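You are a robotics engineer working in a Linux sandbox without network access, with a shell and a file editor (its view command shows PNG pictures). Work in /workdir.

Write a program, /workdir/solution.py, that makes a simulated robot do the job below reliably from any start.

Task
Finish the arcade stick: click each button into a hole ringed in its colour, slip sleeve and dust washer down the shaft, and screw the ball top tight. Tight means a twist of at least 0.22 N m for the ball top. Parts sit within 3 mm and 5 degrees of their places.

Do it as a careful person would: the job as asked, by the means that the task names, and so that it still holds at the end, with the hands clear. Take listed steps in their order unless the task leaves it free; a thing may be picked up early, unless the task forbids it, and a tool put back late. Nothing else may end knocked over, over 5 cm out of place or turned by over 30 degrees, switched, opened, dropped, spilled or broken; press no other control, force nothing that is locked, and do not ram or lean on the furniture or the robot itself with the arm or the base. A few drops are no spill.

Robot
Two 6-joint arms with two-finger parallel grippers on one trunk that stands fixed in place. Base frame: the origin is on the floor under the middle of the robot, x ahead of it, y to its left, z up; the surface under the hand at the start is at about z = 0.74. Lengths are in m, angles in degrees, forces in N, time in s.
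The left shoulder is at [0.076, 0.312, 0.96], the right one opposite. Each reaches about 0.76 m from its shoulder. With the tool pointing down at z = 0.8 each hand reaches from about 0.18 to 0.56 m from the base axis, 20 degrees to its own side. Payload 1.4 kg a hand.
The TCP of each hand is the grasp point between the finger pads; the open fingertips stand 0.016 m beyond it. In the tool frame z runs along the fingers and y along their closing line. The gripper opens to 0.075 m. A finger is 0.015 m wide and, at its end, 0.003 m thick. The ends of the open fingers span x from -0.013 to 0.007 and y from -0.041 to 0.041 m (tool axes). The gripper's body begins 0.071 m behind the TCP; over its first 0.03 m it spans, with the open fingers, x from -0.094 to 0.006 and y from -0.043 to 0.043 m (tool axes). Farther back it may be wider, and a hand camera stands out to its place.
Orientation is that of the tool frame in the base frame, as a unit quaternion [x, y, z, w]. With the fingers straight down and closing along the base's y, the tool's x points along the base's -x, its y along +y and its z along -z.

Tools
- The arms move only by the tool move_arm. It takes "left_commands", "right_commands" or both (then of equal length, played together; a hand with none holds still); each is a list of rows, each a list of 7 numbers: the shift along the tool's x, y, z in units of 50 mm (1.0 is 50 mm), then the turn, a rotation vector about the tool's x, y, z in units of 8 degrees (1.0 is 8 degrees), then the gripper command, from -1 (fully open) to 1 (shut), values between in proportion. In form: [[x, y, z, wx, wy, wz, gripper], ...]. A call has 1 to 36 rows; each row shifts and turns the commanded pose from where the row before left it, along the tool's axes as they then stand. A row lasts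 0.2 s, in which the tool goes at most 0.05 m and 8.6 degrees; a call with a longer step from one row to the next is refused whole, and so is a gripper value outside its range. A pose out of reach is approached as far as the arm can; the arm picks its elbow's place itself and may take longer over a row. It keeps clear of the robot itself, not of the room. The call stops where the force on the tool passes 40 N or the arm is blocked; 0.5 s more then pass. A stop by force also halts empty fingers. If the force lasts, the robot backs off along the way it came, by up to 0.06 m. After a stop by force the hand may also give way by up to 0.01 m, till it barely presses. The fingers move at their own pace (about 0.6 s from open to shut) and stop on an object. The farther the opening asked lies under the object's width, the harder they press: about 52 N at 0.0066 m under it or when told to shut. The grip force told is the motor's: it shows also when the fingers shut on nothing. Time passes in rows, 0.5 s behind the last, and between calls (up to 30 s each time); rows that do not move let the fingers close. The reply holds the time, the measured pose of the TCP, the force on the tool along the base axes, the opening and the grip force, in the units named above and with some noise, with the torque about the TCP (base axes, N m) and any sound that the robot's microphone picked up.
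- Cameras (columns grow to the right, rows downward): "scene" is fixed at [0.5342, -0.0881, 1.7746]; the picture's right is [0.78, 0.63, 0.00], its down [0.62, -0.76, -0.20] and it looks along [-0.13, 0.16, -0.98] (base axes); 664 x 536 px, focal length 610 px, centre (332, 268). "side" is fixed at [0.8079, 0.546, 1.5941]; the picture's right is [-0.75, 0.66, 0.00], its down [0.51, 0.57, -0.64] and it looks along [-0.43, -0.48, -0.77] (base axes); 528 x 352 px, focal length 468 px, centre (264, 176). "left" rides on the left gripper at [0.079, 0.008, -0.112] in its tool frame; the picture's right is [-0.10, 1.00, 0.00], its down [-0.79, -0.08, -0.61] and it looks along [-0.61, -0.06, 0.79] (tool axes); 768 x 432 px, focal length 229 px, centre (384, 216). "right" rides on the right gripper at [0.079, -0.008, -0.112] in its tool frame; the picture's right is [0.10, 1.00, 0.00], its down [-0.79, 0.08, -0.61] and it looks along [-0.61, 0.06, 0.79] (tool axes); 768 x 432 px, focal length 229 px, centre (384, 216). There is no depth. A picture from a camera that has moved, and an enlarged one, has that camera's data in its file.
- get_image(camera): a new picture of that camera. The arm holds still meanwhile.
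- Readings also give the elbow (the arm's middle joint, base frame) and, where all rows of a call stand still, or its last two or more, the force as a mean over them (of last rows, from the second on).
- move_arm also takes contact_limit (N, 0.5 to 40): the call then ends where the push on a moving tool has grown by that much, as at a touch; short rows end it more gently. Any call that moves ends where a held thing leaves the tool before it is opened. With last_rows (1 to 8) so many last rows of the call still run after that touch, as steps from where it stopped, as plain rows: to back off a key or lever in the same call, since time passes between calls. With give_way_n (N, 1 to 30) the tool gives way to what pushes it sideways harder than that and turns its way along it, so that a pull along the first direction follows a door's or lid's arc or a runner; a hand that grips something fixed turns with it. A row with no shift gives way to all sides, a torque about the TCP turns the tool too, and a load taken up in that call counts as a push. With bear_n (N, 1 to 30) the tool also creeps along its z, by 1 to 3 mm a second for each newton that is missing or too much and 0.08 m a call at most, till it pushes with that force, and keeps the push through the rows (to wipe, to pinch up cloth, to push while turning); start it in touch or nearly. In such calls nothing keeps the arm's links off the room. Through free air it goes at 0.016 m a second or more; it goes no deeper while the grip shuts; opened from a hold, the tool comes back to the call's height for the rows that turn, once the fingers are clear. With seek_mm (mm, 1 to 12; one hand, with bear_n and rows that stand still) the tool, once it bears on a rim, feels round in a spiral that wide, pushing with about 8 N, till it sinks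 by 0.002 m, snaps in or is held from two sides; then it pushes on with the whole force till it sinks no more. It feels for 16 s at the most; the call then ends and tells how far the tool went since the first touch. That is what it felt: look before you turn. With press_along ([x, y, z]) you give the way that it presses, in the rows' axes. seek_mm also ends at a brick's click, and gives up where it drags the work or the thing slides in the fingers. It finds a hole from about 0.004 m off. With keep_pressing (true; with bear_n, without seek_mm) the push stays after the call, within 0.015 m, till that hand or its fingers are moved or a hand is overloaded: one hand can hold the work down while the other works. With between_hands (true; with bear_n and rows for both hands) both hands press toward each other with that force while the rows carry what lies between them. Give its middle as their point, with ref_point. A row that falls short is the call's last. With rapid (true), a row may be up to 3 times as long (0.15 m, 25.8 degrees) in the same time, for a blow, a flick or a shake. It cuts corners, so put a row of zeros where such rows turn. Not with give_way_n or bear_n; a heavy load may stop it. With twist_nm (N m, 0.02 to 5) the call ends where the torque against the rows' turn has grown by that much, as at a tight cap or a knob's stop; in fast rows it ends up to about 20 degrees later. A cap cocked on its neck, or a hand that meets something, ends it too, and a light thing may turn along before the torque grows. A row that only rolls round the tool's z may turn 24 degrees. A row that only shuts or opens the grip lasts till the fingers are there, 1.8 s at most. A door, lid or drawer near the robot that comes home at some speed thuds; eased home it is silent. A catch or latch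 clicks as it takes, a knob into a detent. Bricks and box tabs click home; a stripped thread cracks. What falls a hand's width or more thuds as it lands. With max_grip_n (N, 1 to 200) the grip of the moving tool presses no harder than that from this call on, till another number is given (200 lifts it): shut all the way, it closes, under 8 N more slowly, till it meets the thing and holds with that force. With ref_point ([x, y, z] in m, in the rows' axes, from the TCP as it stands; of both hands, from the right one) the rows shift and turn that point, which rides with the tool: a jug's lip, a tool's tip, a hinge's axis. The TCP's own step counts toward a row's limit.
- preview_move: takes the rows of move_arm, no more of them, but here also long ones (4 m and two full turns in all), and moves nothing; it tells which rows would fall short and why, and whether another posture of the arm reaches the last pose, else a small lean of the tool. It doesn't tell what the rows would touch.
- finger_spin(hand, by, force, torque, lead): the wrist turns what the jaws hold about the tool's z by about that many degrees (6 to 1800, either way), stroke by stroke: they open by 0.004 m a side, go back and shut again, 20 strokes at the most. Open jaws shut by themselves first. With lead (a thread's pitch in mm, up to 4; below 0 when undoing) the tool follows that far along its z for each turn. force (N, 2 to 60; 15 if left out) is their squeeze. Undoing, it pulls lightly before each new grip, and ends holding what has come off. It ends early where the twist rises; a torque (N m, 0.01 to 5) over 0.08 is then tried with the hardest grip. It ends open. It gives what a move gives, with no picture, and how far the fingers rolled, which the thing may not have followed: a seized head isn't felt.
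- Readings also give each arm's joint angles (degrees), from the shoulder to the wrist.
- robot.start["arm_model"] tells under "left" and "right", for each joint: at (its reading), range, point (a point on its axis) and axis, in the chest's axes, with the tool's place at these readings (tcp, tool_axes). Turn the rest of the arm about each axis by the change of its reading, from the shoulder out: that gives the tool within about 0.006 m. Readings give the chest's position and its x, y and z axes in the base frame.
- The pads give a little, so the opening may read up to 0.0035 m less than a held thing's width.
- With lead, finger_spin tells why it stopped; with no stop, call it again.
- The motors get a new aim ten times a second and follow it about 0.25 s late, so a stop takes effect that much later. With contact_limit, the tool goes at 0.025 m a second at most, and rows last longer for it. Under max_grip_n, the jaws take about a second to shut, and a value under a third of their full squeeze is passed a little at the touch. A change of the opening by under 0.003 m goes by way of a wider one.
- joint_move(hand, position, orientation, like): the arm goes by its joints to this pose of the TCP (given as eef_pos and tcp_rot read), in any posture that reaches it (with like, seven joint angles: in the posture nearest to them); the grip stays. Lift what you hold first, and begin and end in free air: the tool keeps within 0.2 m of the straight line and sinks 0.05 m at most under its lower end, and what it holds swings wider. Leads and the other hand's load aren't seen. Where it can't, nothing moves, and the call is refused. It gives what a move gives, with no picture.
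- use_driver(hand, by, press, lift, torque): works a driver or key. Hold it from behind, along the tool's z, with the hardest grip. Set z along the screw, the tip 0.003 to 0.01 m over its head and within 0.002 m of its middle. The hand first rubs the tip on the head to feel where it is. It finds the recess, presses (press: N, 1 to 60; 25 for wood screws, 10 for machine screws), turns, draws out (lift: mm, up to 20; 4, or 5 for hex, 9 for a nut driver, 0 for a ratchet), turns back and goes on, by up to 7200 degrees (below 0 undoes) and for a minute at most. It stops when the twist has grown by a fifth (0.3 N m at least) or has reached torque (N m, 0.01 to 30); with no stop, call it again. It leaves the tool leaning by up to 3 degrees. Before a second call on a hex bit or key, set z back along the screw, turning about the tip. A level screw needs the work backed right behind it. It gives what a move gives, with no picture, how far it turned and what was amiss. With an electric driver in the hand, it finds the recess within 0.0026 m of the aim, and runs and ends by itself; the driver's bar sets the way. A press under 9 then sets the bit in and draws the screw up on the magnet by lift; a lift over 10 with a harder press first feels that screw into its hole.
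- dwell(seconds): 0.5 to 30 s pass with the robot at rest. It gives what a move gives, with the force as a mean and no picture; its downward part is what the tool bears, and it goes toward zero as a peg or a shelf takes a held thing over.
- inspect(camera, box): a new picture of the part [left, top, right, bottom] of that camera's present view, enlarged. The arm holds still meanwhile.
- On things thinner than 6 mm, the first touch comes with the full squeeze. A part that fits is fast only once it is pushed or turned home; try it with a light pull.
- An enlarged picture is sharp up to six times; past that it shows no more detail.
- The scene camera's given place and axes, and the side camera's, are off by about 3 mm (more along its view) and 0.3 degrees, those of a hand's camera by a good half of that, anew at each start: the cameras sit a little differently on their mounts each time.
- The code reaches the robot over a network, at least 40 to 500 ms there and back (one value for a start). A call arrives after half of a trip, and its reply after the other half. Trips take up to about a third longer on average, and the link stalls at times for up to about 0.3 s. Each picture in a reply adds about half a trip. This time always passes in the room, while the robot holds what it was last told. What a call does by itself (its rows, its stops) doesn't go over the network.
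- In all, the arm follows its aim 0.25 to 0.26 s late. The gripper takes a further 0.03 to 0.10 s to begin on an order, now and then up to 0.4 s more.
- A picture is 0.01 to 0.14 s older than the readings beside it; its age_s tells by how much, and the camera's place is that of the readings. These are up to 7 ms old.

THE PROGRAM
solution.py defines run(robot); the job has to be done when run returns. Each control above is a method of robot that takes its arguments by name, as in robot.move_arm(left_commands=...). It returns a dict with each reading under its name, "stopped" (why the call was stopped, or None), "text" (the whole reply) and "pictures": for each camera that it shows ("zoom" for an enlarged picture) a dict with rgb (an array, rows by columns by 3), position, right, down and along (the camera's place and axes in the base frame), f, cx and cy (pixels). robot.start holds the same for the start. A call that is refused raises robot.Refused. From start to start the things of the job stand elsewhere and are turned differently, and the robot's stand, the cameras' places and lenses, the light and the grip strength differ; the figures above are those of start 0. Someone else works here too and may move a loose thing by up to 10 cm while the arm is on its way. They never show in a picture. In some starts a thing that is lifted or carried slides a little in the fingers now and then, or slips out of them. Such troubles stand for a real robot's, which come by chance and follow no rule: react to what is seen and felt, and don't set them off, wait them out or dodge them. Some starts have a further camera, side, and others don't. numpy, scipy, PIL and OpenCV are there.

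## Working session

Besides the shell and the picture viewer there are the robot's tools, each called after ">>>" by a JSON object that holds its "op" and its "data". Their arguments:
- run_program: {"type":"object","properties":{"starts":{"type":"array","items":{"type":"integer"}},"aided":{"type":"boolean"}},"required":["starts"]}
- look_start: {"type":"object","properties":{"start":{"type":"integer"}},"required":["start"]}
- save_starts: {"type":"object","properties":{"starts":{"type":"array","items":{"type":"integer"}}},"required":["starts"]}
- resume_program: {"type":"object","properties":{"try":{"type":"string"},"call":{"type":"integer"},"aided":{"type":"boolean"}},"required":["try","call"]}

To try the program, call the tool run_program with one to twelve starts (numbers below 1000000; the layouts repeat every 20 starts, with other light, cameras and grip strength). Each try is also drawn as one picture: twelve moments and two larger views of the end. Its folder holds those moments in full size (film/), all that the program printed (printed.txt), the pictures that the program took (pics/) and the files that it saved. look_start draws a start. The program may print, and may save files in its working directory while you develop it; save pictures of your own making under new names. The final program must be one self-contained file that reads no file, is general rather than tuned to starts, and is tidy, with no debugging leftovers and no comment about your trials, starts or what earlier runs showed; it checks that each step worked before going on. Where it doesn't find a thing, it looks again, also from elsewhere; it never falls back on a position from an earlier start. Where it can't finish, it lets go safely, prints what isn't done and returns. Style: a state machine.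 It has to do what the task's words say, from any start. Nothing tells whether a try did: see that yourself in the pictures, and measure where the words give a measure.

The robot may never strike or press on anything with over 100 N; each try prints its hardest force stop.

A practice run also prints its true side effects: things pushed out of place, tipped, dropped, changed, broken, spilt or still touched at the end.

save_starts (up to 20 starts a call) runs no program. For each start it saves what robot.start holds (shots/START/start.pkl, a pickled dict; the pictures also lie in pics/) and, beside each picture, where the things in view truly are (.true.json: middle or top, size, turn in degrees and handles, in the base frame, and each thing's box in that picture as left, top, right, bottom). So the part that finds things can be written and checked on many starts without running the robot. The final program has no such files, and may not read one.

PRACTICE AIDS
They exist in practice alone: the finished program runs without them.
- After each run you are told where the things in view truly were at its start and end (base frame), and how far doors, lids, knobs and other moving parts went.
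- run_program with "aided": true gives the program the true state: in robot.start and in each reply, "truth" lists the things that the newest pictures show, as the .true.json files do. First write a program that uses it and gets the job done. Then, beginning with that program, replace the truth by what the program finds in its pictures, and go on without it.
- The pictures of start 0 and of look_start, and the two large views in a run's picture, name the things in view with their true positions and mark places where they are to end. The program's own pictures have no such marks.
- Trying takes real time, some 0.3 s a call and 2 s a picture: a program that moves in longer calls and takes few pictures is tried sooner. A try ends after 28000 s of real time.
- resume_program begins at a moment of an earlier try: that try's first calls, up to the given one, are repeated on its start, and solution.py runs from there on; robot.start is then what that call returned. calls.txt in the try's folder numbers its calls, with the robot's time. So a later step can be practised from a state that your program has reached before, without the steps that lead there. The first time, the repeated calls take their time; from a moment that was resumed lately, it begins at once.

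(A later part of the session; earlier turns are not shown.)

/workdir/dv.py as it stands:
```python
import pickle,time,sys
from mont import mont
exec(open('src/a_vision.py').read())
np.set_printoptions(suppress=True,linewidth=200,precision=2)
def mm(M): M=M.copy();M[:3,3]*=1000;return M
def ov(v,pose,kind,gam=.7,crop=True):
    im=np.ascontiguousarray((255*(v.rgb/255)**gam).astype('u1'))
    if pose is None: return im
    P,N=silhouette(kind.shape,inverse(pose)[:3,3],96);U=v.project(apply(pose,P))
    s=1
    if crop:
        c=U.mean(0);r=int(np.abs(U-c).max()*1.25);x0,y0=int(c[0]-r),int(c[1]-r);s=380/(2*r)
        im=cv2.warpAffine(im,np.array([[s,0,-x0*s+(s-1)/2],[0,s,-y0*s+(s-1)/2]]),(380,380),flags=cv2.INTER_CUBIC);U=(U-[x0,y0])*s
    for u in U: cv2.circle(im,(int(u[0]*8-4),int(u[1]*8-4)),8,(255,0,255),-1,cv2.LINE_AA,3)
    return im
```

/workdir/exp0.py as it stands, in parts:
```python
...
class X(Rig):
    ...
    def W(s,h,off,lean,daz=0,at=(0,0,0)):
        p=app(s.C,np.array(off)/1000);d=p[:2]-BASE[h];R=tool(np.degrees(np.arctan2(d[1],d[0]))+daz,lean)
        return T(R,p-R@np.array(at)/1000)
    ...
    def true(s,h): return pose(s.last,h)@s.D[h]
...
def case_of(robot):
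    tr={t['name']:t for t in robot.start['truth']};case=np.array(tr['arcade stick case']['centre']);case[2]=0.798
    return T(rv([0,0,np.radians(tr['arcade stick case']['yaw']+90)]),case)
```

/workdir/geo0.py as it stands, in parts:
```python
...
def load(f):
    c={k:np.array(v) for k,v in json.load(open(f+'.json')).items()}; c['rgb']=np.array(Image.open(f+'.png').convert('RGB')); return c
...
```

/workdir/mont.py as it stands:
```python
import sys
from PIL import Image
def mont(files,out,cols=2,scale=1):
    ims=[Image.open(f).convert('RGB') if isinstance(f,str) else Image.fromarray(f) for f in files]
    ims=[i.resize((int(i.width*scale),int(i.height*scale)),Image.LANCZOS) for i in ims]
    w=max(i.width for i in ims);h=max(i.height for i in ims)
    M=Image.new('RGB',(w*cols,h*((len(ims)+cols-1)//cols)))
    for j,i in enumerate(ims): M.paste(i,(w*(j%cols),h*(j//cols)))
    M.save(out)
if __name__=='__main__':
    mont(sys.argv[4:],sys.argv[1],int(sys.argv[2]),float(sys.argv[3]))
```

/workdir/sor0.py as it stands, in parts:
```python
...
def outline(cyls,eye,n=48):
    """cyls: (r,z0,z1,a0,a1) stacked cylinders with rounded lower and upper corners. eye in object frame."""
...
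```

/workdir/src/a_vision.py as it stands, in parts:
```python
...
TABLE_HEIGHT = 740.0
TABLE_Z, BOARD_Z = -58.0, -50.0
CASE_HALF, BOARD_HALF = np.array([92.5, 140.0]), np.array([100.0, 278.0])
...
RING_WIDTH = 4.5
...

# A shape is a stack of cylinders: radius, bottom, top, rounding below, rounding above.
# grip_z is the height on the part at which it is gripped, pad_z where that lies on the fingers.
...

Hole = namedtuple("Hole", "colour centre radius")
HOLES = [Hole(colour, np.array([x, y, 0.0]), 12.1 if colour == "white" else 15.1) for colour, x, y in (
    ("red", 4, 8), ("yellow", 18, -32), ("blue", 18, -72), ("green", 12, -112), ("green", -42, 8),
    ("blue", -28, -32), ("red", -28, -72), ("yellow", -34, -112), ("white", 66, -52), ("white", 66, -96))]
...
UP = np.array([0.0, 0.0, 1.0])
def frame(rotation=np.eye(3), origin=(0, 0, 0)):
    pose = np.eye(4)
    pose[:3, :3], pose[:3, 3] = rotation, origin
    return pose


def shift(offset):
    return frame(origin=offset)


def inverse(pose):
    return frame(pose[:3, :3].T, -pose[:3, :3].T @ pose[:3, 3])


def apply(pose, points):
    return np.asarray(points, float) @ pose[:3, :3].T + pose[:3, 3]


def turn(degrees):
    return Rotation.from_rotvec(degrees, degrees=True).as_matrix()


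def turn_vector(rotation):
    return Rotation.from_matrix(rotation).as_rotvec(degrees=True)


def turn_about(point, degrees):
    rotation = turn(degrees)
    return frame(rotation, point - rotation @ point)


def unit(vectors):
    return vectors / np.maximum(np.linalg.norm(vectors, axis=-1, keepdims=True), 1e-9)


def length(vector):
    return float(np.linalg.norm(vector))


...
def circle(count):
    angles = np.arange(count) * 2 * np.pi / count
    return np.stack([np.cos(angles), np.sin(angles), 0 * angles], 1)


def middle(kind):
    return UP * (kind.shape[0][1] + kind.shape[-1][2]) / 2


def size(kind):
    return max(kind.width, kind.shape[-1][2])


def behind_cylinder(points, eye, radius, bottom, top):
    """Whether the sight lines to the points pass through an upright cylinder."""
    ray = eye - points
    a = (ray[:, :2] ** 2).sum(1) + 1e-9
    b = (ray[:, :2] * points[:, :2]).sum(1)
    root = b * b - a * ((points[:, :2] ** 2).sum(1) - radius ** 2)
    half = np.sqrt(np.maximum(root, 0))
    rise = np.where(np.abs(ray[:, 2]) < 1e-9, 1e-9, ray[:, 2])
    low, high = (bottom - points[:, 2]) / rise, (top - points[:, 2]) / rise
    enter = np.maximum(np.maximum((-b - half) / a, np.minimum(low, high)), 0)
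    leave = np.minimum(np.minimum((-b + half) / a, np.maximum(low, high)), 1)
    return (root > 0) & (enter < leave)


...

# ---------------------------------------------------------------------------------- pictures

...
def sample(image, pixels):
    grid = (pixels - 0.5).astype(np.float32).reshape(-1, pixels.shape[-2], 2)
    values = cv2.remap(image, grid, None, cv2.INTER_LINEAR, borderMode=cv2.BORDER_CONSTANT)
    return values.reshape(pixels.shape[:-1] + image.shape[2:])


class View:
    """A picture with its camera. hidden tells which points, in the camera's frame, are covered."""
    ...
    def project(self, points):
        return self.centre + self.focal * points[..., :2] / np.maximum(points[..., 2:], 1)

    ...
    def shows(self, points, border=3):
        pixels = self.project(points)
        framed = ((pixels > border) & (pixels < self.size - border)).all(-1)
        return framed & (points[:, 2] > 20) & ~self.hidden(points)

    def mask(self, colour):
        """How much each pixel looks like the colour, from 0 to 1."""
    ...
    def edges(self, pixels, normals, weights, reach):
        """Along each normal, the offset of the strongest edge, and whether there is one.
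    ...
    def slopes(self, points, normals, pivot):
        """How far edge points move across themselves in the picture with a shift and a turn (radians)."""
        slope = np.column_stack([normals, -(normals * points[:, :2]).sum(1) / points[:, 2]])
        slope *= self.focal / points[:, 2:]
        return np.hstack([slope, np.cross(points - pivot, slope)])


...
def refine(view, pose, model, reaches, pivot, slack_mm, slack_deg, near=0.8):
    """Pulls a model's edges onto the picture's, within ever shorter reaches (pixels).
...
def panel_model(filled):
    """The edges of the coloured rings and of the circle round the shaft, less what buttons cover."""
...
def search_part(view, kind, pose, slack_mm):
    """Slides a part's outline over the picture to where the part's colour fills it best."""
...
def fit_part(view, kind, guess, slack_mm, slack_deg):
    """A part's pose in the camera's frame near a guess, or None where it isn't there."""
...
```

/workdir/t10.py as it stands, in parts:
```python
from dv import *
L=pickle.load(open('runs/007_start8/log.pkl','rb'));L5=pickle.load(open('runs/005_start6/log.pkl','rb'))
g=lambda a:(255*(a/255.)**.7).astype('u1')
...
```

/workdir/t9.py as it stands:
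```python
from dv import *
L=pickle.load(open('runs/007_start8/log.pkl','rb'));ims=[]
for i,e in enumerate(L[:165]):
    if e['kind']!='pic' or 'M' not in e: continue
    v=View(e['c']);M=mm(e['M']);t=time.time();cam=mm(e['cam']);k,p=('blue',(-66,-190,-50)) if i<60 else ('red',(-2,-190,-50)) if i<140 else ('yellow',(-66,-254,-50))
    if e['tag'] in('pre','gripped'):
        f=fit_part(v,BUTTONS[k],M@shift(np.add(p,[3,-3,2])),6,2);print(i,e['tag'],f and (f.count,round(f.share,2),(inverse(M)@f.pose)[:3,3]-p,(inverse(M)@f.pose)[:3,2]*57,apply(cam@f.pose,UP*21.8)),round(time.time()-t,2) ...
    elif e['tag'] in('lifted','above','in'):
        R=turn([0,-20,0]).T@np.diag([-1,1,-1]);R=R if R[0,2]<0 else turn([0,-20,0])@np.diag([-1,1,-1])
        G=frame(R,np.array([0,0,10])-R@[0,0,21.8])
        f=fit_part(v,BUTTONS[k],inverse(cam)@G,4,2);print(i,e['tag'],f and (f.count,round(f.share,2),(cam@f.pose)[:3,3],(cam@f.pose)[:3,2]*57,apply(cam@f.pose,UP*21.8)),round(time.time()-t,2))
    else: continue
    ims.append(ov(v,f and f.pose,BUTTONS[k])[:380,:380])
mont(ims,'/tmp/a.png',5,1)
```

View /tmp/a.png

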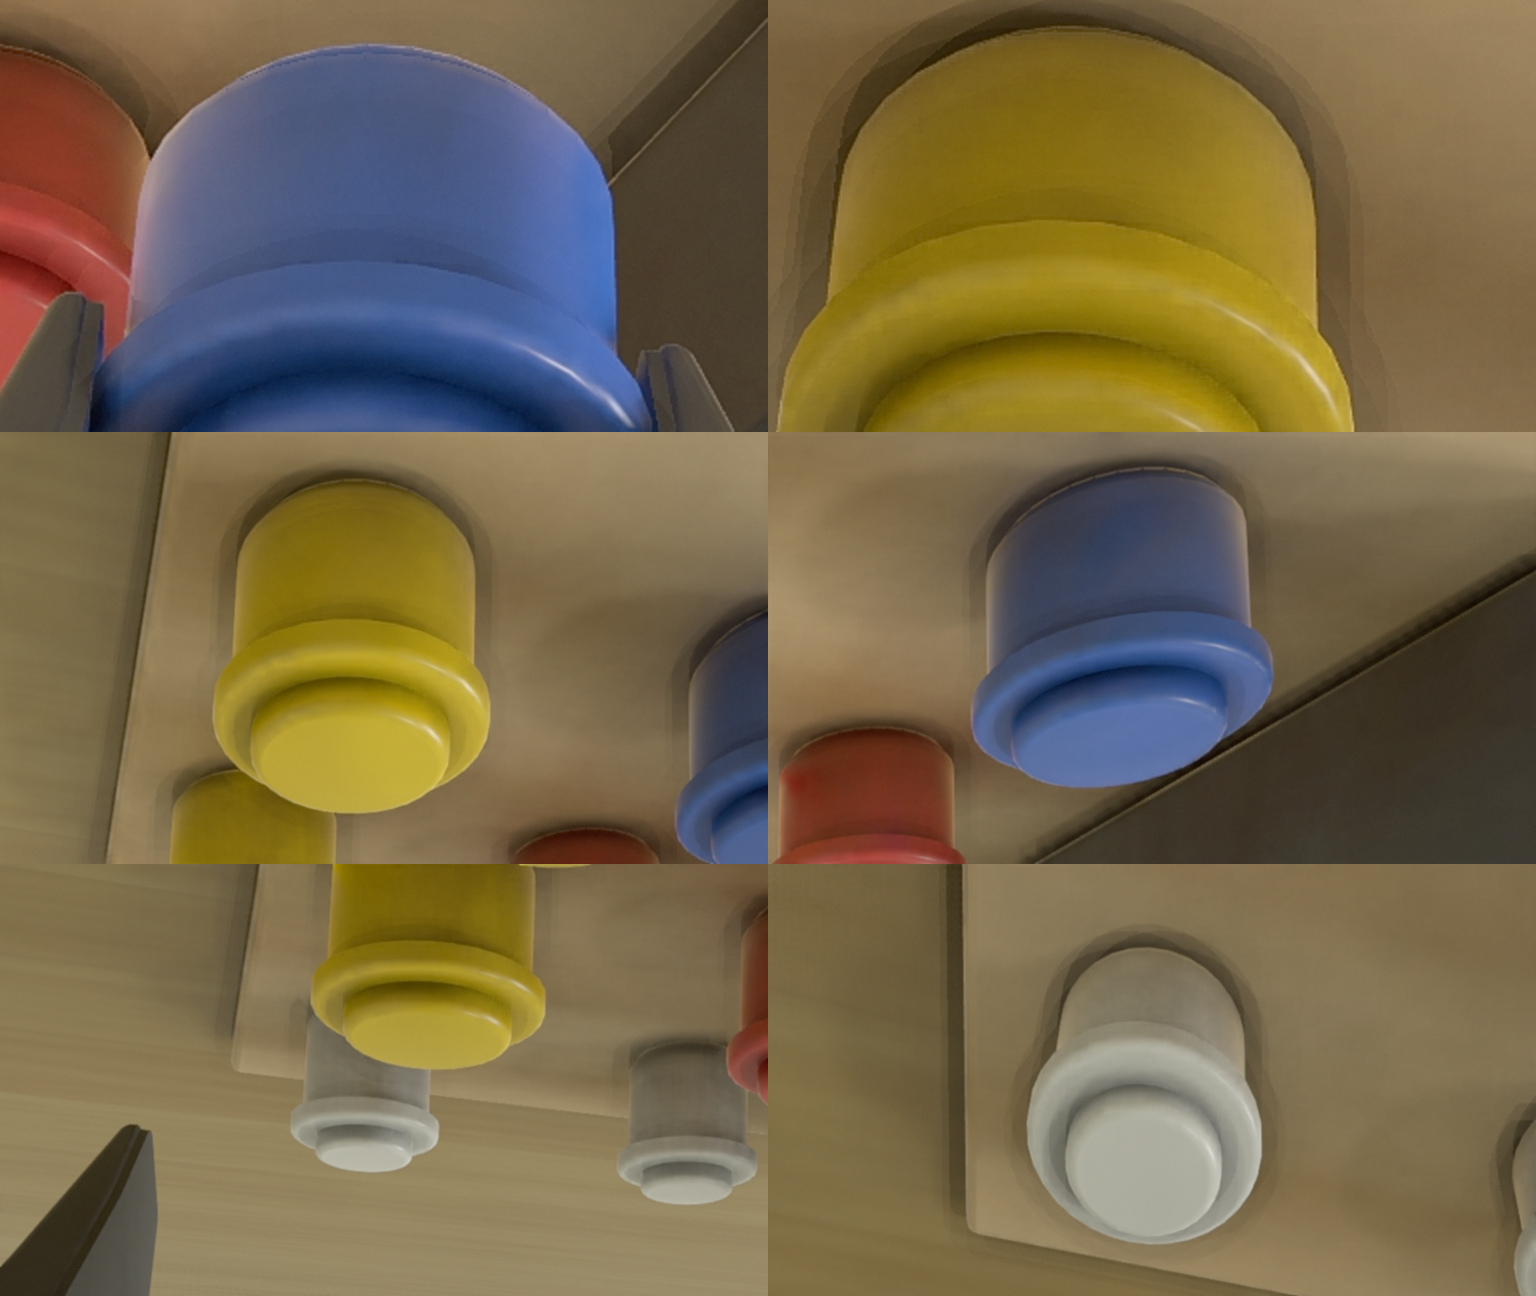

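```bash
cd /workdir; python - <<'E'
s=open('src/a_vision.py').read()
a=s.index("# A shape is a stack");b=s.index("Hole = namedtuple")
s=s[:a]+'''# A shape is a stack of convex turned pieces, each given by its corners (radius, height) from below.
# grip_z is the height on the part at which it is gripped, pad_z where that lies on the fingers,
# and gap the room left on either side of it as the fingers come down.
Kind = namedtuple("Kind", "name colour shape width height grip_z pad_z gap")


def button_kind(colour, radius):
    shape = [[(radius - 1.5, 0), (radius - 0.3, 2), (radius - 0.3, 20)],
             [(radius + 1.6, 20), (radius + 1.6, 22.5), (radius + 0.6, 23.5)],
             [(radius - 3.2, 23.5), (radius - 3.2, 26.7), (radius - 4, 27.5)]]
    return Kind(colour + " button", colour, shape, 2 * radius + 3.2, 27.5, 21.5, 10, 7)


BUTTONS = {colour: button_kind(colour, 12 if colour == "white" else 15)
           for colour in ("red", "yellow", "blue", "green", "white")}
SLEEVE = Kind("sleeve", "white", [[(7, 0), (7, 26)]], 14, 26, 19, 9, 8)
WASHER = Kind("dust washer", "orange", [[(19, 0), (19, 2)]], 38, 2, 1, 11.5, 6)
BALL = Kind("ball top", "orange", [[(17.5 * np.cos(a), 15.5 + 17.5 * np.sin(a)) for a in np.linspace(-1.09, 1.55, 24)]],
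            35, 33, 15.5, 10, 4)

'''+s[b:]
s=s.replace('''    return UP * (kind.shape[0][1] + kind.shape[-1][2]) / 2


def size(kind):
    return max(kind.width, kind.shape[-1][2])
''','''    return UP * kind.height / 2
''')
a=s.index("def behind_cylinder");b=s.index("# ---------------------------------------------------------------------------------- pictures")
s=s[:a]+'''def behind_piece(points, eye, piece, margin):
    """Whether the sight lines to the points pass through the cylinder that holds a turned piece."""
    radius, bottom, top = max(piece)[0] + margin, piece[0][1] - margin, piece[-1][1] + margin
    ray = eye - points
    a = (ray[:, :2] ** 2).sum(1) + 1e-9
    b = (ray[:, :2] * points[:, :2]).sum(1)
    root = b * b - a * ((points[:, :2] ** 2).sum(1) - radius ** 2)
    half = np.sqrt(np.maximum(root, 0))
    rise = np.where(np.abs(ray[:, 2]) < 1e-9, 1e-9, ray[:, 2])
    low, high = (bottom - points[:, 2]) / rise, (top - points[:, 2]) / rise
    enter = np.maximum(np.maximum((-b - half) / a, np.minimum(low, high)), 0)
    leave = np.minimum(np.minimum((-b + half) / a, np.maximum(low, high)), 1)
    return (root > 0) & (enter < leave)


def behind_part(points, eye, kind, pose, margin):
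    points, eye = apply(inverse(pose), points), apply(inverse(pose), eye)
    return np.any([behind_piece(points, eye, piece, margin) for piece in kind.shape], 0)


def piece_outline(piece, eye, count):
    """Rows of azimuth, radius, height and the normal's elevation along a convex piece's outline."""
    corners = np.array(piece, float)
    faces = np.diff(corners, axis=0)
    elevations = np.concatenate([[-np.pi / 2], np.arctan2(-faces[:, 0], faces[:, 1]), [np.pi / 2]])
    distance, bearing = np.hypot(eye[0], eye[1]) + 1e-9, np.arctan2(eye[1], eye[0])
    around = (np.arange(count) + 0.5) * 2 * np.pi / count
    rows = []
    for (radius, height), low, high in zip(corners, elevations, elevations[1:]):
        grazing = np.arctan((radius - distance * np.cos(around)) / (eye[2] - height + 1e-9))
        rows += [(bearing + a, radius, height, e) for a, e in zip(around, grazing) if low < e <= high]
    spacing = 2 * np.pi * max(corners[:, 0].max(), 10) / count * length(eye) / distance
    for start, face, elevation in zip(corners, faces, elevations[1:]):
        cosine = (start[0] - np.tan(elevation) * (eye[2] - start[1])) / distance
        steps = round(length(face) / spacing) if abs(cosine) < 1 else 0
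        rows += [(bearing + side * np.arccos(cosine), *(start + face * (step + 0.5) / steps), elevation)
                 for step in range(steps) for side in (-1, 1)]
    return np.array(rows).reshape(-1, 4)


def silhouette(shape, eye, count):
    """Points on the outlines of a shape's pieces seen from the eye, with the surface's normals there."""
    points, normals = [], []
    for piece in shape:
        azimuth, radius, height, elevation = piece_outline(piece, eye, count).T[:, :, None]
        radial = np.hstack([np.cos(azimuth), np.sin(azimuth), 0 * azimuth])
        rim = radial * radius + UP * height
        free = np.ones(len(rim), bool)
        for other in shape:
            if other is not piece:
                free &= ~behind_piece(rim, eye, other, 0.1)
        points.append(rim[free])
        normals.append((radial * np.cos(elevation) + UP * np.sin(elevation))[free])
    return np.vstack(points), np.vstack(normals)


'''+s[b:]
open('src/a_vision.py','w').write(s)
E
python t9.py
cat > t11.py <<'E'
from dv import *
L=pickle.load(open('runs/007_start8/log.pkl','rb'));L5=pickle.load(open('runs/005_start6/log.pkl','rb'))
D=[]
for i,e in enumerate(L[:200]):
    if e['kind']!='pic' or 'M' not in e: continue
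    v=View(e['c']);M=mm(e['M']);cam=mm(e['cam']);k,p=('blue',(-66,-194,-50)) if i<60 else ('red',(-2,-194,-50)) if i<140 else ('yellow',(-66,-258,-50))
    if e['tag'] in('pre','gripped'): f=fit_part(v,BUTTONS[k],M@shift(p),6,2)
    elif e['tag'] in('lifted','above') and i<185:
        R=turn([0,-20,0]).T@np.diag([-1,1,-1]);R=R if R[0,2]<0 else turn([0,-20,0])@np.diag([-1,1,-1])
        f=fit_part(v,BUTTONS[k],inverse(cam)@frame(R,np.array([0,0,10])-R@[0,0,21.8]),4,2)
    else: continue
    if f: D.append([v,f.pose,i])
import exp0
C=[t for t in L5[0]['r']['truth'] if t['name']=='arcade stick case'][0];C=frame(turn([0,0,C['yaw']+90]),[C['centre'][0]*1e3,C['centre'][1]*1e3,798])
for i,k,p in((5,'yellow',(-66,-258,-50)),(6,'blue',(-66,-194,-50)),(9,'yellow',(-66,-258,-50)),(10,'blue',(-66,-194,-50))):
    v=View(L5[i]['c']);f=fit_part(v,BUTTONS[k],inverse(v.pose)@C@shift(p),15,4);print(i,f and f.share)
    if f: D.append([v,f.pose,-i])
def shape(x): return [[(x[0],0),(x[1],x[2]),(x[1],x[3])],[(16.6,x[3]),(16.6,x[4]),(x[5],23.5)],[(x[6],23.5),(x[6],x[7]),(x[8],x[9])]]
x=np.array([13.5,14.7,2,20,22.5,15.6,11.8,26.7,11,27.5]);x0=x.copy()
def mk(x,pose,n=128):
    sh=shape(x);eye=inverse(pose)[:3,3];return silhouette(sh,eye,n)
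for it in range(8):
    A=[];b=[];W=[];n=len(x)+6*len(D)
    for j,(v,pose,_) in enumerate(D):
        P,N=mk(x,pose);Q=apply(pose,P);nn=unit((N@pose[:3,:3].T)[:,:2]);off,ok=v.edges(v.project(Q),nn,None,3 if it<4 else 2)
        sl=v.slopes(Q,nn,apply(pose,[0,0,14]));Jm=np.zeros((len(P),n));Jm[:,len(x)+6*j:len(x)+6*j+6]=sl
        r=np.hypot(P[:,0],P[:,1]);rz=np.stack([r,P[:,2]],1);rad=np.c_[P[:,:2]/r[:,None],0*r]
        base=[np.array(p) for p in shape(x)];segs=[(a,c) for a,p in enumerate(base) for c in range(len(p)-1)]
        ts=[];ds=[]
        for a,c in segs:
            p0,p1=base[a][c],base[a][c+1];t=np.clip((rz-p0)@(p1-p0)/((p1-p0)**2).sum(),0,1);ts.append(t);ds.append(np.linalg.norm(p0+t[:,None]*(p1-p0)-rz,axis=1))
        w=np.argmin(ds,0)
        for m in range(len(x)):
            y=x.copy();y[m]+=1;d=[np.array(p)-q for p,q in zip(shape(y),base)]
            dd=np.array([d[segs[s][0]][segs[s][1]]*(1-ts[s][i])+d[segs[s][0]][segs[s][1]+1]*ts[s][i] for i,s in enumerate(w)])
            Jm[:,m]=(((rad*dd[:,:1]+UP*dd[:,1:])@pose[:3,:3].T)*sl[:,:3]).sum(1)
        A.append(Jm);b.append(off);W.append(ok/(1+(off/1.2)**2)**2)
    A=np.vstack(A);b=np.concatenate(b);W=np.concatenate(W);pr=np.r_[np.full(len(x),10.),np.tile([.01]*3+[300]*3,len(D))]
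    H=A.T@(A*W[:,None])+np.diag(pr);g=A.T@(W*b);g[:len(x)]-=10*(x-x0);d=np.linalg.solve(H,g);x=x+d[:len(x)]
    for j,e in enumerate(D):
        s=d[len(x)+6*j:][:6];e[1]=shift(s[:3])@turn_about(apply(e[1],[0,0,14]),np.degrees(s[3:]))@e[1]
    print(x,W.mean())
for v,pose,i in D:
    if i>0:
        cam=mm(L[i]['cam']);print(i,L[i]['tag'],(cam@pose)[:3,3],(cam@pose)[:3,2]*57,(inverse(mm(L[i]['M']))@pose)[:3,3],(inverse(mm(L[i]['M']))@pose)[:2,2]*57)
E
python t11.py
```

```text
14 pre (162, 0.8, array([ 1.09, -4.78,  1.03]), array([-0.59, -0.07, 57.  ]), array([ 7.78, -3.98, 28.4 ])) 0.11
21 gripped (159, 0.8, array([-0.46, -0.63,  0.59]), array([-0.3 , -0.77, 56.99]), array([0.43, 0.12, 8.7 ])) 0.06
24 lifted (141, 0.7, array([ 7.5 ,  0.22, 29.46]), array([-18.72,  -0.33, -53.84]), array([0.34, 0.1 , 8.87])) 0.06
43 above (139, 0.69, array([ 7.55,  0.22, 29.25]), array([-18.56,  -0.2 , -53.89]), array([0.46, 0.14, 8.64])) 0.07
52 in (105, 0.52, array([ 8.49,  0.09, 28.37]), array([-19.47,  -0.06, -53.57]), array([1.05, 0.07, 7.88])) 0.06
85 pre (153, 0.77, array([ 0.59, -3.41, -0.71]), array([-0.56, -0.22, 57.  ]), array([ 7.12, -3.39, 29.68])) 0.06
92 gripped (136, 0.68, array([-0.5 , -1.04, -0.26]), array([-1.12,  0.29, 56.99]), array([ 1.2 ,  0.24, 10.96])) 0.06
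95 lifted (126, 0.63, array([ 8.68, -0.09, 31.25]), array([-19.2 ,   0.61, -53.66]), array([ 1.33,  0.14, 10.72])) 0.06
108 above (135, 0.68, array([ 8.5 , -0.13, 31.58]), array([-19.19,   0.85, -53.67]), array([ 1.16,  0.2 , 11.05])) 0.05
117 in (138, 0.69, array([ 8.52, -0.14, 31.58]), array([-19.26,   0.9 , -53.64]), array([ 1.15,  0.21, 11.07])) 0.05
162 pre (156, 0.78, array([-0.24, -4.35,  0.85]), array([-0.58, -0.18, 57.  ]), array([ 6.44, -4.28, 27.95])) 0.05
5 0.435
6 0.57
9 0.58
10 0.5097087378640777
[13.17 14.72  2.37 20.   22.6  15.8  11.82 26.74 11.33 27.24] 0.5393801156379364
[13.05 14.68  2.47 20.   22.54 15.78 11.82 26.68 11.4  27.13] 0.7274843969425903
[12.99 14.66  2.5  20.01 22.51 15.78 11.82 26.63 11.44 27.07] 0.7639602117367195
[12.97 14.65  2.52 20.02 22.49 15.78 11.84 26.6  11.47 27.05] 0.7748826079488843
[12.95 14.65  2.54 20.03 22.5  15.8  11.85 26.58 11.48 27.05] 0.788660652339821
[12.94 14.65  2.55 20.03 22.51 15.82 11.86 26.56 11.49 27.06] 0.7896843923639881
[12.93 14.65  2.56 20.03 22.52 15.83 11.87 26.53 11.51 27.05] 0.7904815446674784
[12.92 14.65  2.57 20.03 22.53 15.84 11.88 26.49 11.53 27.05] 0.791349426563424
14 pre [15.66 -4.14 48.13] [-19.37   0.23 -53.61] [ -65.83 -195.26  -48.41] [0.24 0.24]
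21 gripped [ 8.59  0.13 28.21] [-19.45  -0.13 -53.58] [ -67.63 -191.33  -48.73] [ 0.41 -0.19]
24 lifted [ 8.64  0.13 28.11] [-19.44  -0.11 -53.58] [ -70.63 -191.49   11.2 ] [0.44 0.  ]
43 above [ 8.62  0.12 28.12] [-19.41  -0.12 -53.59] [-29.73 -33.12   3.9 ] [-0.2  -0.02]
85 pre [15.25 -3.54 49.17] [-19.85   0.2  -53.43] [  -2.47 -193.85  -50.01] [ 0.25 -0.03]
92 gripped [ 9.55 -0.15 30.58] [-20.17   0.67 -53.31] [  -3.67 -191.5   -49.77] [-0.03  0.38]
95 lifted [ 9.58 -0.12 30.39] [-20.06   0.61 -53.35] [  -6.95 -192.73    9.45] [0.63 0.74]
108 above [ 9.68 -0.17 30.15] [-20.01   0.68 -53.37] [1.64 7.42 3.88] [-0.07  0.88]
162 pre [14.36 -4.47 47.84] [-19.61   0.42 -53.52] [ -67.16 -258.6   -48.75] [0.35 0.05]
169 gripped [ 9.47 -0.04 27.65] [-20.02   0.32 -53.37] [ -68.41 -253.89  -50.09] [ 0.26 -0.07]
172 lifted [ 9.39 -0.01 27.87] [-20.09   0.34 -53.34] [ -70.24 -254.52   11.97] [1.2  0.24]
```

```bash
cd /workdir; python - <<'E'
s=open('src/a_vision.py').read()
a=s.index("    shape = [[(radius - 1.5, 0)");b=s.index("    return Kind(colour + ")
s=s[:a]+'''    shape = [[(radius - 2.05, 0), (radius - 0.3, 2.55), (radius - 0.3, 20.1)],
             [(radius + 1.65, 20.1), (radius + 1.65, 22.6), (radius + 0.9, 23.6)],
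             [(radius - 3.1, 23.6), (radius - 3.1, 26.6), (radius - 3.45, 27.15)]]
'''+s[b:]
s+='''

def plan_grid(half_x, half_y, spacing, height):
    x, y = np.meshgrid(np.arange(-half_x, half_x, spacing), np.arange(-half_y, half_y, spacing), indexing="ij")
    return np.stack([x, y, np.full(x.shape, height)], -1)


def disc_kernel(inner, outer, spacing):
    steps = np.arange(-int(outer / spacing), int(outer / spacing) + 1) * spacing
    radii = np.hypot(*np.meshgrid(steps, steps))
    kernel = ((radii >= inner) & (radii <= outer)).astype(np.float32)
    return kernel / kernel.sum()


def find_case(view, filled):
    """The case's pose in the base frame and in the frame of a fixed camera, or None."""
    spacing, height = 2.0, TABLE_HEIGHT - TABLE_Z
    grid = plan_grid(350, 500, spacing, height) + (450, 0, 0)
    pixels = view.project(apply(inverse(view.pose), grid))
    rings = {hole.colour: cv2.filter2D(sample(view.mask(hole.colour), pixels), -1,
                                       disc_kernel(hole.radius - 1, hole.radius + RING_WIDTH + 1, spacing))
             for hole in HOLES}
    hub, best = HOLES[2].centre, (0.0, None)
    for yaw in range(-180, 180, 4):
        rotation = turn(UP * yaw)
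        votes = sum(np.roll(rings[hole.colour], np.rint(rotation @ (hub - hole.centre) / spacing)[:2].astype(int), (0, 1))
                    for hole in HOLES)
        if votes.max() > best[0]:
            best = (votes.max(), frame(rotation, grid.reshape(-1, 3)[votes.argmax()] - rotation @ hub))
    if best[1] is None:
        return None
    guess = inverse(view.pose) @ best[1]
    fit = refine(view, guess, panel_model(filled), (3, 2, 1.5, 1.5), apply(guess, hub), 4, 0.5)
    if fit.count < 120:
        return None
    seen = view.pose @ fit.pose
    sight = apply(seen, hub) - view.pose[:3, 3]
    rotation = turn(UP * np.degrees(np.arctan2(seen[1, 0], seen[0, 0])))
    case = frame(rotation, view.pose[:3, 3] + sight * (height - view.pose[2, 3]) / sight[2] - rotation @ hub)
    level = inverse(view.pose) @ case
    return case, shift(apply(fit.pose, hub) - apply(level, hub)) @ level


def ground(point):
    """The height of what lies under a point of the case frame."""
    if (np.abs(point[:2]) < CASE_HALF).all():
        return 0.0
    return BOARD_Z if (np.abs(point[:2]) < BOARD_HALF).all() else TABLE_Z


def resting(kind, point):
    """The pose of a part that stands upright at a point; on the board the washer lies on its stand."""
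    stand = 11 if kind is WASHER and ground(point) == BOARD_Z else 0
    return shift([point[0], point[1], ground(point) + stand])


def find_loose(view, case, kind, filled):
    """Places in the case frame where something like a loose part shows, the likeliest first."""
    spacing, radius, found = 2.0, 0.42 * kind.width, []
    for level, (half_x, half_y) in ((BOARD_Z - 4, (280, 460)), (0.0, CASE_HALF)):
        grid = plan_grid(half_x, half_y, spacing, level + max(kind.height / 2, 6))
        cover = sample(view.mask(kind.colour), view.project(apply(case, grid)))
        response = cv2.filter2D(cover, -1, disc_kernel(0, radius, spacing))
        response -= cv2.filter2D(cover, -1, disc_kernel(kind.width, 1.3 * kind.width, spacing))
        peaks = (response > 0.22) & (response == cv2.dilate(response, np.ones((int(radius) | 1,) * 2, np.uint8)))
        for point in grid[peaks][np.argsort(-response[peaks])][:40]:
            if (ground(point) == 0) == (level == 0) and view.shows(apply(case, point[None]))[0]:
                found.append(judge_loose(view, case, kind, point, filled))
    places = []
    for score, point in sorted(found, key=lambda entry: -entry[0]):
        if score > 0.3 and all(length(point - other) > 0.7 * kind.width for _, other in places):
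            places.append((score, point))
    return places


def judge_loose(view, case, kind, point, filled):
    """How much the patch of colour at a point looks like the part, and where exactly it would stand."""
    start = resting(kind, point)
    pose, score = search_part(view, kind, case @ start, 6)
    eye, centre = inverse(case)[:3, 3], apply(inverse(case) @ pose, middle(kind))
    centre = eye + (centre - eye) * (apply(start, middle(kind))[2] - eye[2]) / (centre[2] - eye[2])

    def share(colour, radius):
        return sample(view.mask(colour), view.project(apply(case, centre + circle(16) * radius))).mean()
    hollow = (share(kind.colour, 2) + share(kind.colour, 4.5)) / 2 < 0.4
    if kind is not SLEEVE and hollow != (kind is WASHER):
        score = 0.0
    if ground(centre) == TABLE_Z and share("red", 32) > 0.4:
        score = 0.0
    if any(hole.colour == kind.colour and length((hole.centre - centre)[:2]) < (20 if kind is SLEEVE else 9)
           for hole in (HOLES if kind is SLEEVE else filled)):
        score = 0.0
    return score, resting(kind, centre)[:3, 3]
'''
open('src/a_vision.py','w').write(s)
E
cat > t12.py <<'E'
from dv import *
import json
from collections import defaultdict
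KN={**{c+' arcade button':k for c,k in BUTTONS.items()},'shaft sleeve':SLEEVE,'dust washer':WASHER,'ball top':BALL}
E=[];pos=defaultdict(list)
for s in range(20):
    st=pickle.load(open(f'shots/{s}/start.pkl','rb'))
    T={}
    for cam in('scene','side','left','right'):
        for x in json.load(open(f'shots/{s}/pics/000_{cam}.true.json'))['things']: T[(x['name'],tuple(x['centre']))]=x
    T=list(T.values());cs=[x for x in T if x['name']=='arcade stick case'][0];C=frame(turn([0,0,cs['yaw']+90]),[cs['centre'][0]*1e3,cs['centre'][1]*1e3,798])
    for cam in sys.argv[1:]:
        v=View(st['pictures'][cam]);t=time.time();r=find_case(v,[])
        if r is None: print(s,cam,'NO CASE');continue
        d=inverse(C)@r[0];E.append([*d[:2,3],turn_vector(d[:3,:3])[2]]);o=''
        for n,k in KN.items():
            tr=[apply(inverse(C),np.array(x['centre'])*1e3) for x in T if x['name']==n];F=find_loose(v,r[1],k,[]);o+=' | '+n[:4]
            for sc,p in F:
                dd=[length((p-q)[:2]) for q in tr]
                if dd and min(dd)<12: o+=' %.2f'%sc;q=tr.pop(int(np.argmin(dd)));pos[n].append((p-q)[:2])
                else: o+=' FALSE%.2f%s'%(sc,p.astype(int))
            o+=' MISS'*len(tr)
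        print(s,cam,'%.1f'%(time.time()-t),o)
print(np.mean(E,0),np.std(E,0))
for n in pos: print(n,np.mean(pos[n],0),np.std(pos[n],0))
E
python t12.py scene
```

```text
0 scene 0.5  | red  0.69 0.56 | yell 0.58 0.55 | blue 0.70 0.61 | gree 0.71 0.71 | whit 0.60 0.58 FALSE0.34[70 46  0] FALSE0.31[ 71 105   0] | shaf FALSE0.59[70 60  0] FALSE0.53[70 43  0] FALSE0.50[ 70 112   0] FALSE0.48[71 90  0] FALSE0.41[  52 -257  -50] FALSE0.40[  52 -197  -50] FALSE0.36[-156 -103  -58] 0.31 | dust 0.78 | ball 0.78
1 scene 0.5  | red  0.63 0.62 | yell 0.60 0.55 | blue 0.64 0.60 FALSE0.38[ 88 342 -58] FALSE0.32[271 330 -58] FALSE0.31[189 335 -58] FALSE0.31[234 333 -58] FALSE0.30[149 337 -58] | gree 0.62 0.61 | whit 0.61 0.60 FALSE0.36[-97 345 -58] FALSE0.35[ -1 437 -58] FALSE0.31[67 99  0] FALSE0.30[-166  443  -58] | shaf FALSE0.47[  55 -188  -50] FALSE0.46[-89 350 -58] FALSE0.44[69 42  0] FALSE0.42[  56 -251  -50] FALSE0.40[ -6 441 -58] FALSE0.39[ 77 131   0] FALSE0.37[ 68 102   0] FALSE0.35[-132  443  -58] FALSE0.34[69 83  0] FALSE0.34[69 59  0] 0.32 FALSE0.31[-125  348  -58] | dust 0.75 | ball 0.73 FALSE0.62[ 39 143 -50]
2 scene 0.4  | red  0.67 0.66 FALSE0.43[103 364 -58] | yell 0.59 0.58 | blue 0.69 0.68 FALSE0.37[117 337 -58] | gree 0.67 0.65 | whit 0.65 0.60 FALSE0.35[75 48  0] | shaf 0.68 FALSE0.65[ 72 116   0] FALSE0.53[72 44  0] FALSE0.52[71 97  0] FALSE0.46[  66 -261  -50] FALSE0.45[  53 -193  -50] FALSE0.45[72 62  0] FALSE0.39[  53 -256  -50] FALSE0.37[72 80  0] | dust 0.79 | ball 0.82
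3 scene 0.4  | red  0.72 0.59 | yell 0.55 0.51 | blue 0.73 0.60 FALSE0.37[ 65 317 -58] FALSE0.30[-21 -26   0] | gree 0.75 0.74 FALSE0.32[  21 -110    0] | whit 0.67 0.62 FALSE0.32[67 47  0] FALSE0.32[ 65 108   0] | shaf FALSE0.55[ 67 112   0] FALSE0.50[69 42  0] FALSE0.45[  68 -252  -50] FALSE0.43[68 60  0] FALSE0.43[  64 -187  -50] FALSE0.43[68 93  0] FALSE0.37[-75  98   0] FALSE0.36[69 79  0] FALSE0.36[-4 86  0] FALSE0.34[-17 258 -50] FALSE0.32[-74  74   0] 0.31 | dust 0.65 | ball 0.69
4 scene 0.4  | red  0.69 MISS | yell 0.54 0.54 | blue 0.68 MISS | gree 0.62 MISS | whit 0.66 0.65 FALSE0.36[-224  198  -58] FALSE0.36[ 74 112   0] FALSE0.35[-187 -256  -58] FALSE0.35[-235 -182  -58] FALSE0.34[75 50  0] FALSE0.33[-179  274  -58] FALSE0.33[  2 159 -50] | shaf FALSE0.63[ 73 115   0] 0.62 FALSE0.55[72 43  0] FALSE0.50[72 96  0] FALSE0.49[72 62  0] FALSE0.46[-236 -179  -58] FALSE0.45[  64 -199  -50] FALSE0.45[  5 158 -50] FALSE0.45[  53 -256  -50] FALSE0.45[-184 -258  -58] FALSE0.44[-224  194  -58] FALSE0.42[-176  276  -58] FALSE0.38[-101  244  -58] FALSE0.37[-211 -164  -58] FALSE0.36[72 79  0] FALSE0.31[-22 266 -50] | dust 0.79 | ball 0.77
5 scene 0.5  | red  0.62 0.60 | yell 0.65 0.60 | blue 0.69 0.64 FALSE0.34[167 342 -58] FALSE0.33[ 84 341 -58] FALSE0.32[248 344 -58] | gree 0.63 0.63 | whit 0.62 0.59 FALSE0.38[-29 466 -58] FALSE0.37[70 99  0] FALSE0.37[-119  371  -58] FALSE0.32[70 47  0] | shaf FALSE0.63[ 70 102   0] FALSE0.61[71 43  0] FALSE0.57[71 82  0] FALSE0.44[  67 -192  -50] FALSE0.44[-115  378  -58] FALSE0.40[  53 -254  -50] FALSE0.38[-256 -442  -58] 0.37 FALSE0.31[-32 427 -58] | dust 0.70 | ball 0.68 FALSE0.61[ 46 140 -50]
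6 scene 0.4  | red  0.68 0.68 | yell 0.63 0.60 | blue 0.70 0.69 | gree 0.70 MISS | whit 0.66 0.62 FALSE0.36[-79 217 -50] | shaf 0.60 FALSE0.48[-76 214 -50] FALSE0.47[ 75 114   0] FALSE0.46[  62 -263  -50] FALSE0.45[  53 -194  -50] FALSE0.38[73 96  0] FALSE0.37[-101  226  -58] FALSE0.37[72 43  0] FALSE0.32[-110  230  -58] FALSE0.30[74 62  0] | dust 0.81 | ball 0.81
7 scene 0.4  | red  0.67 0.65 | yell 0.61 0.57 | blue 0.69 MISS | gree 0.66 MISS | whit 0.68 0.53 FALSE0.35[-284  215  -58] FALSE0.35[-285 -306  -58] FALSE0.35[-232  286  -58] FALSE0.34[76 49  0] | shaf FALSE0.60[  58 -196  -50] FALSE0.49[-230  288  -58] FALSE0.48[ 73 114   0] 0.47 FALSE0.47[72 96  0] FALSE0.46[-284 -309  -58] FALSE0.45[72 42  0] FALSE0.44[  53 -255  -50] FALSE0.44[-286  211  -58] FALSE0.37[73 60  0] | dust 0.77 | ball 0.81
8 scene 0.4  | red  0.71 0.69 | yell 0.66 0.57 | blue 0.70 0.70 | gree 0.72 0.71 | whit 0.67 0.59 | shaf FALSE0.50[ 74 114   0] 0.50 FALSE0.47[  54 -188  -50] FALSE0.44[74 42  0] FALSE0.44[  62 -265  -50] FALSE0.36[74 96  0] FALSE0.35[74 62  0] FALSE0.33[-14  83   0] FALSE0.31[-181  -56  -58] | dust 0.73 | ball 0.80
9 scene 0.4  | red  0.71 0.66 FALSE0.47[111 335 -58] FALSE0.31[14  6  0] | yell 0.54 0.44 | blue 0.75 0.64 FALSE0.32[120 304 -58] | gree 0.64 0.63 | whit 0.67 0.67 FALSE0.40[-90 107   0] FALSE0.39[-225   56  -58] FALSE0.36[73 52  0] FALSE0.32[74 92  0] | shaf FALSE0.70[ 72 117   0] FALSE0.58[72 45  0] 0.56 FALSE0.55[72 64  0] FALSE0.54[72 98  0] FALSE0.51[  66 -197  -50] FALSE0.49[-141  122  -58] FALSE0.49[-116  121  -58] FALSE0.48[  66 -260  -50] FALSE0.45[72 82  0] FALSE0.42[-223   50  -58] FALSE0.42[-72 108   0] FALSE0.40[-40  69   0] FALSE0.38[15 35  0] FALSE0.35[-70  86   0] | dust 0.78 | ball 0.77
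10 scene 0.4  | red  0.64 0.64 | yell 0.63 0.57 | blue 0.64 0.61 | gree 0.65 0.64 | whit 0.63 0.60 | shaf FALSE0.44[ 66 107   0] FALSE0.41[  64 -199  -50] FALSE0.40[  60 -249  -50] FALSE0.39[69 42  0] FALSE0.37[68 56  0] FALSE0.37[-74  98   0] FALSE0.37[69 88  0] 0.37 FALSE0.31[-75  73   0] | dust 0.56 | ball 0.68 FALSE0.41[ 37 145 -50]
11 scene 0.4  | red  0.69 0.64 | yell 0.61 0.56 | blue 0.70 0.66 | gree 0.69 0.68 | whit 0.62 0.61 FALSE0.43[-280 -413  -58] FALSE0.36[-195  412  -58] | shaf FALSE0.68[-283 -413  -58] FALSE0.47[-199  409  -58] FALSE0.43[ 72 114   0] FALSE0.43[73 60  0] FALSE0.42[  53 -189  -50] 0.41 FALSE0.40[71 42  0] FALSE0.40[  53 -254  -50] FALSE0.39[-93 334 -58] FALSE0.38[73 93  0] FALSE0.33[-101  341  -58] FALSE0.31[73 81  0] FALSE0.30[-209  455  -58] | dust 0.77 | ball 0.79
12 scene 0.4  | red  0.69 0.56 | yell 0.59 0.54 | blue 0.72 0.60 | gree 0.72 0.70 | whit 0.55 0.52 FALSE0.43[70 46  0] FALSE0.38[ 70 107   0] FALSE0.37[ 78 203 -50] FALSE0.30[ 69 -44   0] | shaf 0.71 FALSE0.64[ 70 113   0] FALSE0.63[71 41  0] FALSE0.54[71 81  0] FALSE0.53[71 61  0] FALSE0.40[  68 -257  -50] FALSE0.40[-73  98   0] FALSE0.37[  51 -194  -50] FALSE0.36[-72  74   0] FALSE0.33[-73 110   0] FALSE0.32[-72  60   0] | dust 0.74 | ball 0.80
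13 scene 0.4  | red  0.62 0.59 FALSE0.45[ 62 329 -58] | yell 0.60 0.34 | blue 0.64 0.64 | gree 0.66 0.65 | whit 0.62 0.57 | shaf 0.67 FALSE0.53[  55 -200  -50] FALSE0.49[  66 -259  -50] FALSE0.43[69 52  0] FALSE0.43[  54 -265  -50] FALSE0.38[ 67 121   0] FALSE0.36[69 66  0] FALSE0.35[71 97  0] | dust 0.73 | ball 0.72
14 scene 0.4  | red  0.68 0.64 | yell 0.56 0.55 | blue 0.65 0.62 | gree 0.66 0.66 | whit 0.61 0.59 FALSE0.30[71 55  0] | shaf 0.65 FALSE0.65[71 52  0] FALSE0.53[71 98  0] FALSE0.51[71 63  0] FALSE0.48[  65 -198  -50] FALSE0.47[ 71 117   0] FALSE0.36[  54 -254  -50] | dust 0.77 | ball 0.83
15 scene 0.4  | red  0.67 0.67 | yell 0.58 0.56 | blue 0.71 0.68 | gree 0.68 0.67 | whit 0.64 0.60 | shaf FALSE0.48[  66 -191  -50] FALSE0.45[ 66 114   0] FALSE0.44[  58 -264  -50] FALSE0.44[  66 -254  -50] 0.42 FALSE0.38[66 43  0] FALSE0.36[66 96  0] FALSE0.31[-71  57   0] FALSE0.30[67 63  0] | dust 0.65 | ball 0.72
16 scene 0.4  | red  0.68 0.67 | yell 0.59 0.52 | blue 0.69 0.68 FALSE0.32[ 78 310 -58] | gree 0.68 0.67 | whit 0.65 0.61 | shaf FALSE0.53[  62 -200  -50] FALSE0.48[  61 -263  -50] FALSE0.39[ 61 108   0] 0.36 FALSE0.31[70 42  0] | dust 0.70 | ball 0.74 FALSE0.54[ 29 147 -50]
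17 scene 0.4  | red  0.71 0.67 FALSE0.30[-19 -75   0] | yell 0.55 0.52 | blue 0.75 0.65 | gree 0.70 0.69 | whit 0.66 0.64 | shaf FALSE0.50[ 67 113   0] FALSE0.47[  56 -264  -50] FALSE0.44[  57 -200  -50] FALSE0.42[69 43  0] FALSE0.40[68 61  0] FALSE0.38[68 94  0] MISS | dust 0.63 | ball 0.72
18 scene 0.4  | red  0.71 0.66 FALSE0.37[159 358 -58] FALSE0.32[-32 -58   0] | yell 0.51 0.47 | blue 0.62 0.54 | gree MISS MISS | whit 0.66 0.59 FALSE0.46[-241 -202  -58] FALSE0.45[ 77 201 -50] FALSE0.39[73 47  0] FALSE0.37[-119  130  -58] FALSE0.35[-207 -297  -58] FALSE0.34[-72 206 -50] FALSE0.30[-265 -224  -58] | shaf FALSE0.66[72 44  0] 0.59 FALSE0.53[-240 -204  -58] FALSE0.47[  65 -197  -50] FALSE0.46[-204 -299  -58] FALSE0.46[-67 206 -50] FALSE0.44[  53 -258  -50] FALSE0.43[-118  126  -58] FALSE0.39[-266 -220  -58] FALSE0.36[  0 178 -50] FALSE0.31[-17 267 -50] | dust 0.81 | ball 0.77
19 scene 0.4  | red  0.67 0.66 FALSE0.34[ 92 336 -58] | yell 0.61 0.58 | blue 0.69 0.64 | gree 0.65 0.59 | whit 0.63 0.61 FALSE0.31[ 72 114   0] | shaf FALSE0.69[ 71 116   0] FALSE0.59[71 43  0] 0.56 FALSE0.53[71 96  0] FALSE0.51[71 63  0] FALSE0.46[  53 -196  -50] FALSE0.45[  53 -260  -50] FALSE0.43[71 80  0] | dust 0.78 | ball 0.79
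[ 1.33  4.15 -0.03] [4.48 5.22 0.32]
red arcade button [-0.24 -3.72] [1.41 1.18]
yellow arcade button [ 0.07 -4.11] [1.5 1.2]
blue arcade button [-0.14 -3.76] [1.65 1.34]
green arcade button [ 0.18 -3.08] [1.42 1.17]
white arcade button [-0.03 -4.35] [1.45 1.07]
shaft sleeve [ 0.36 -1.65] [2.2  3.12]
dust washer [ 0.24 -4.76] [1.39 1.15]
ball top [ 0.23 -4.19] [1.09 0.86]
```

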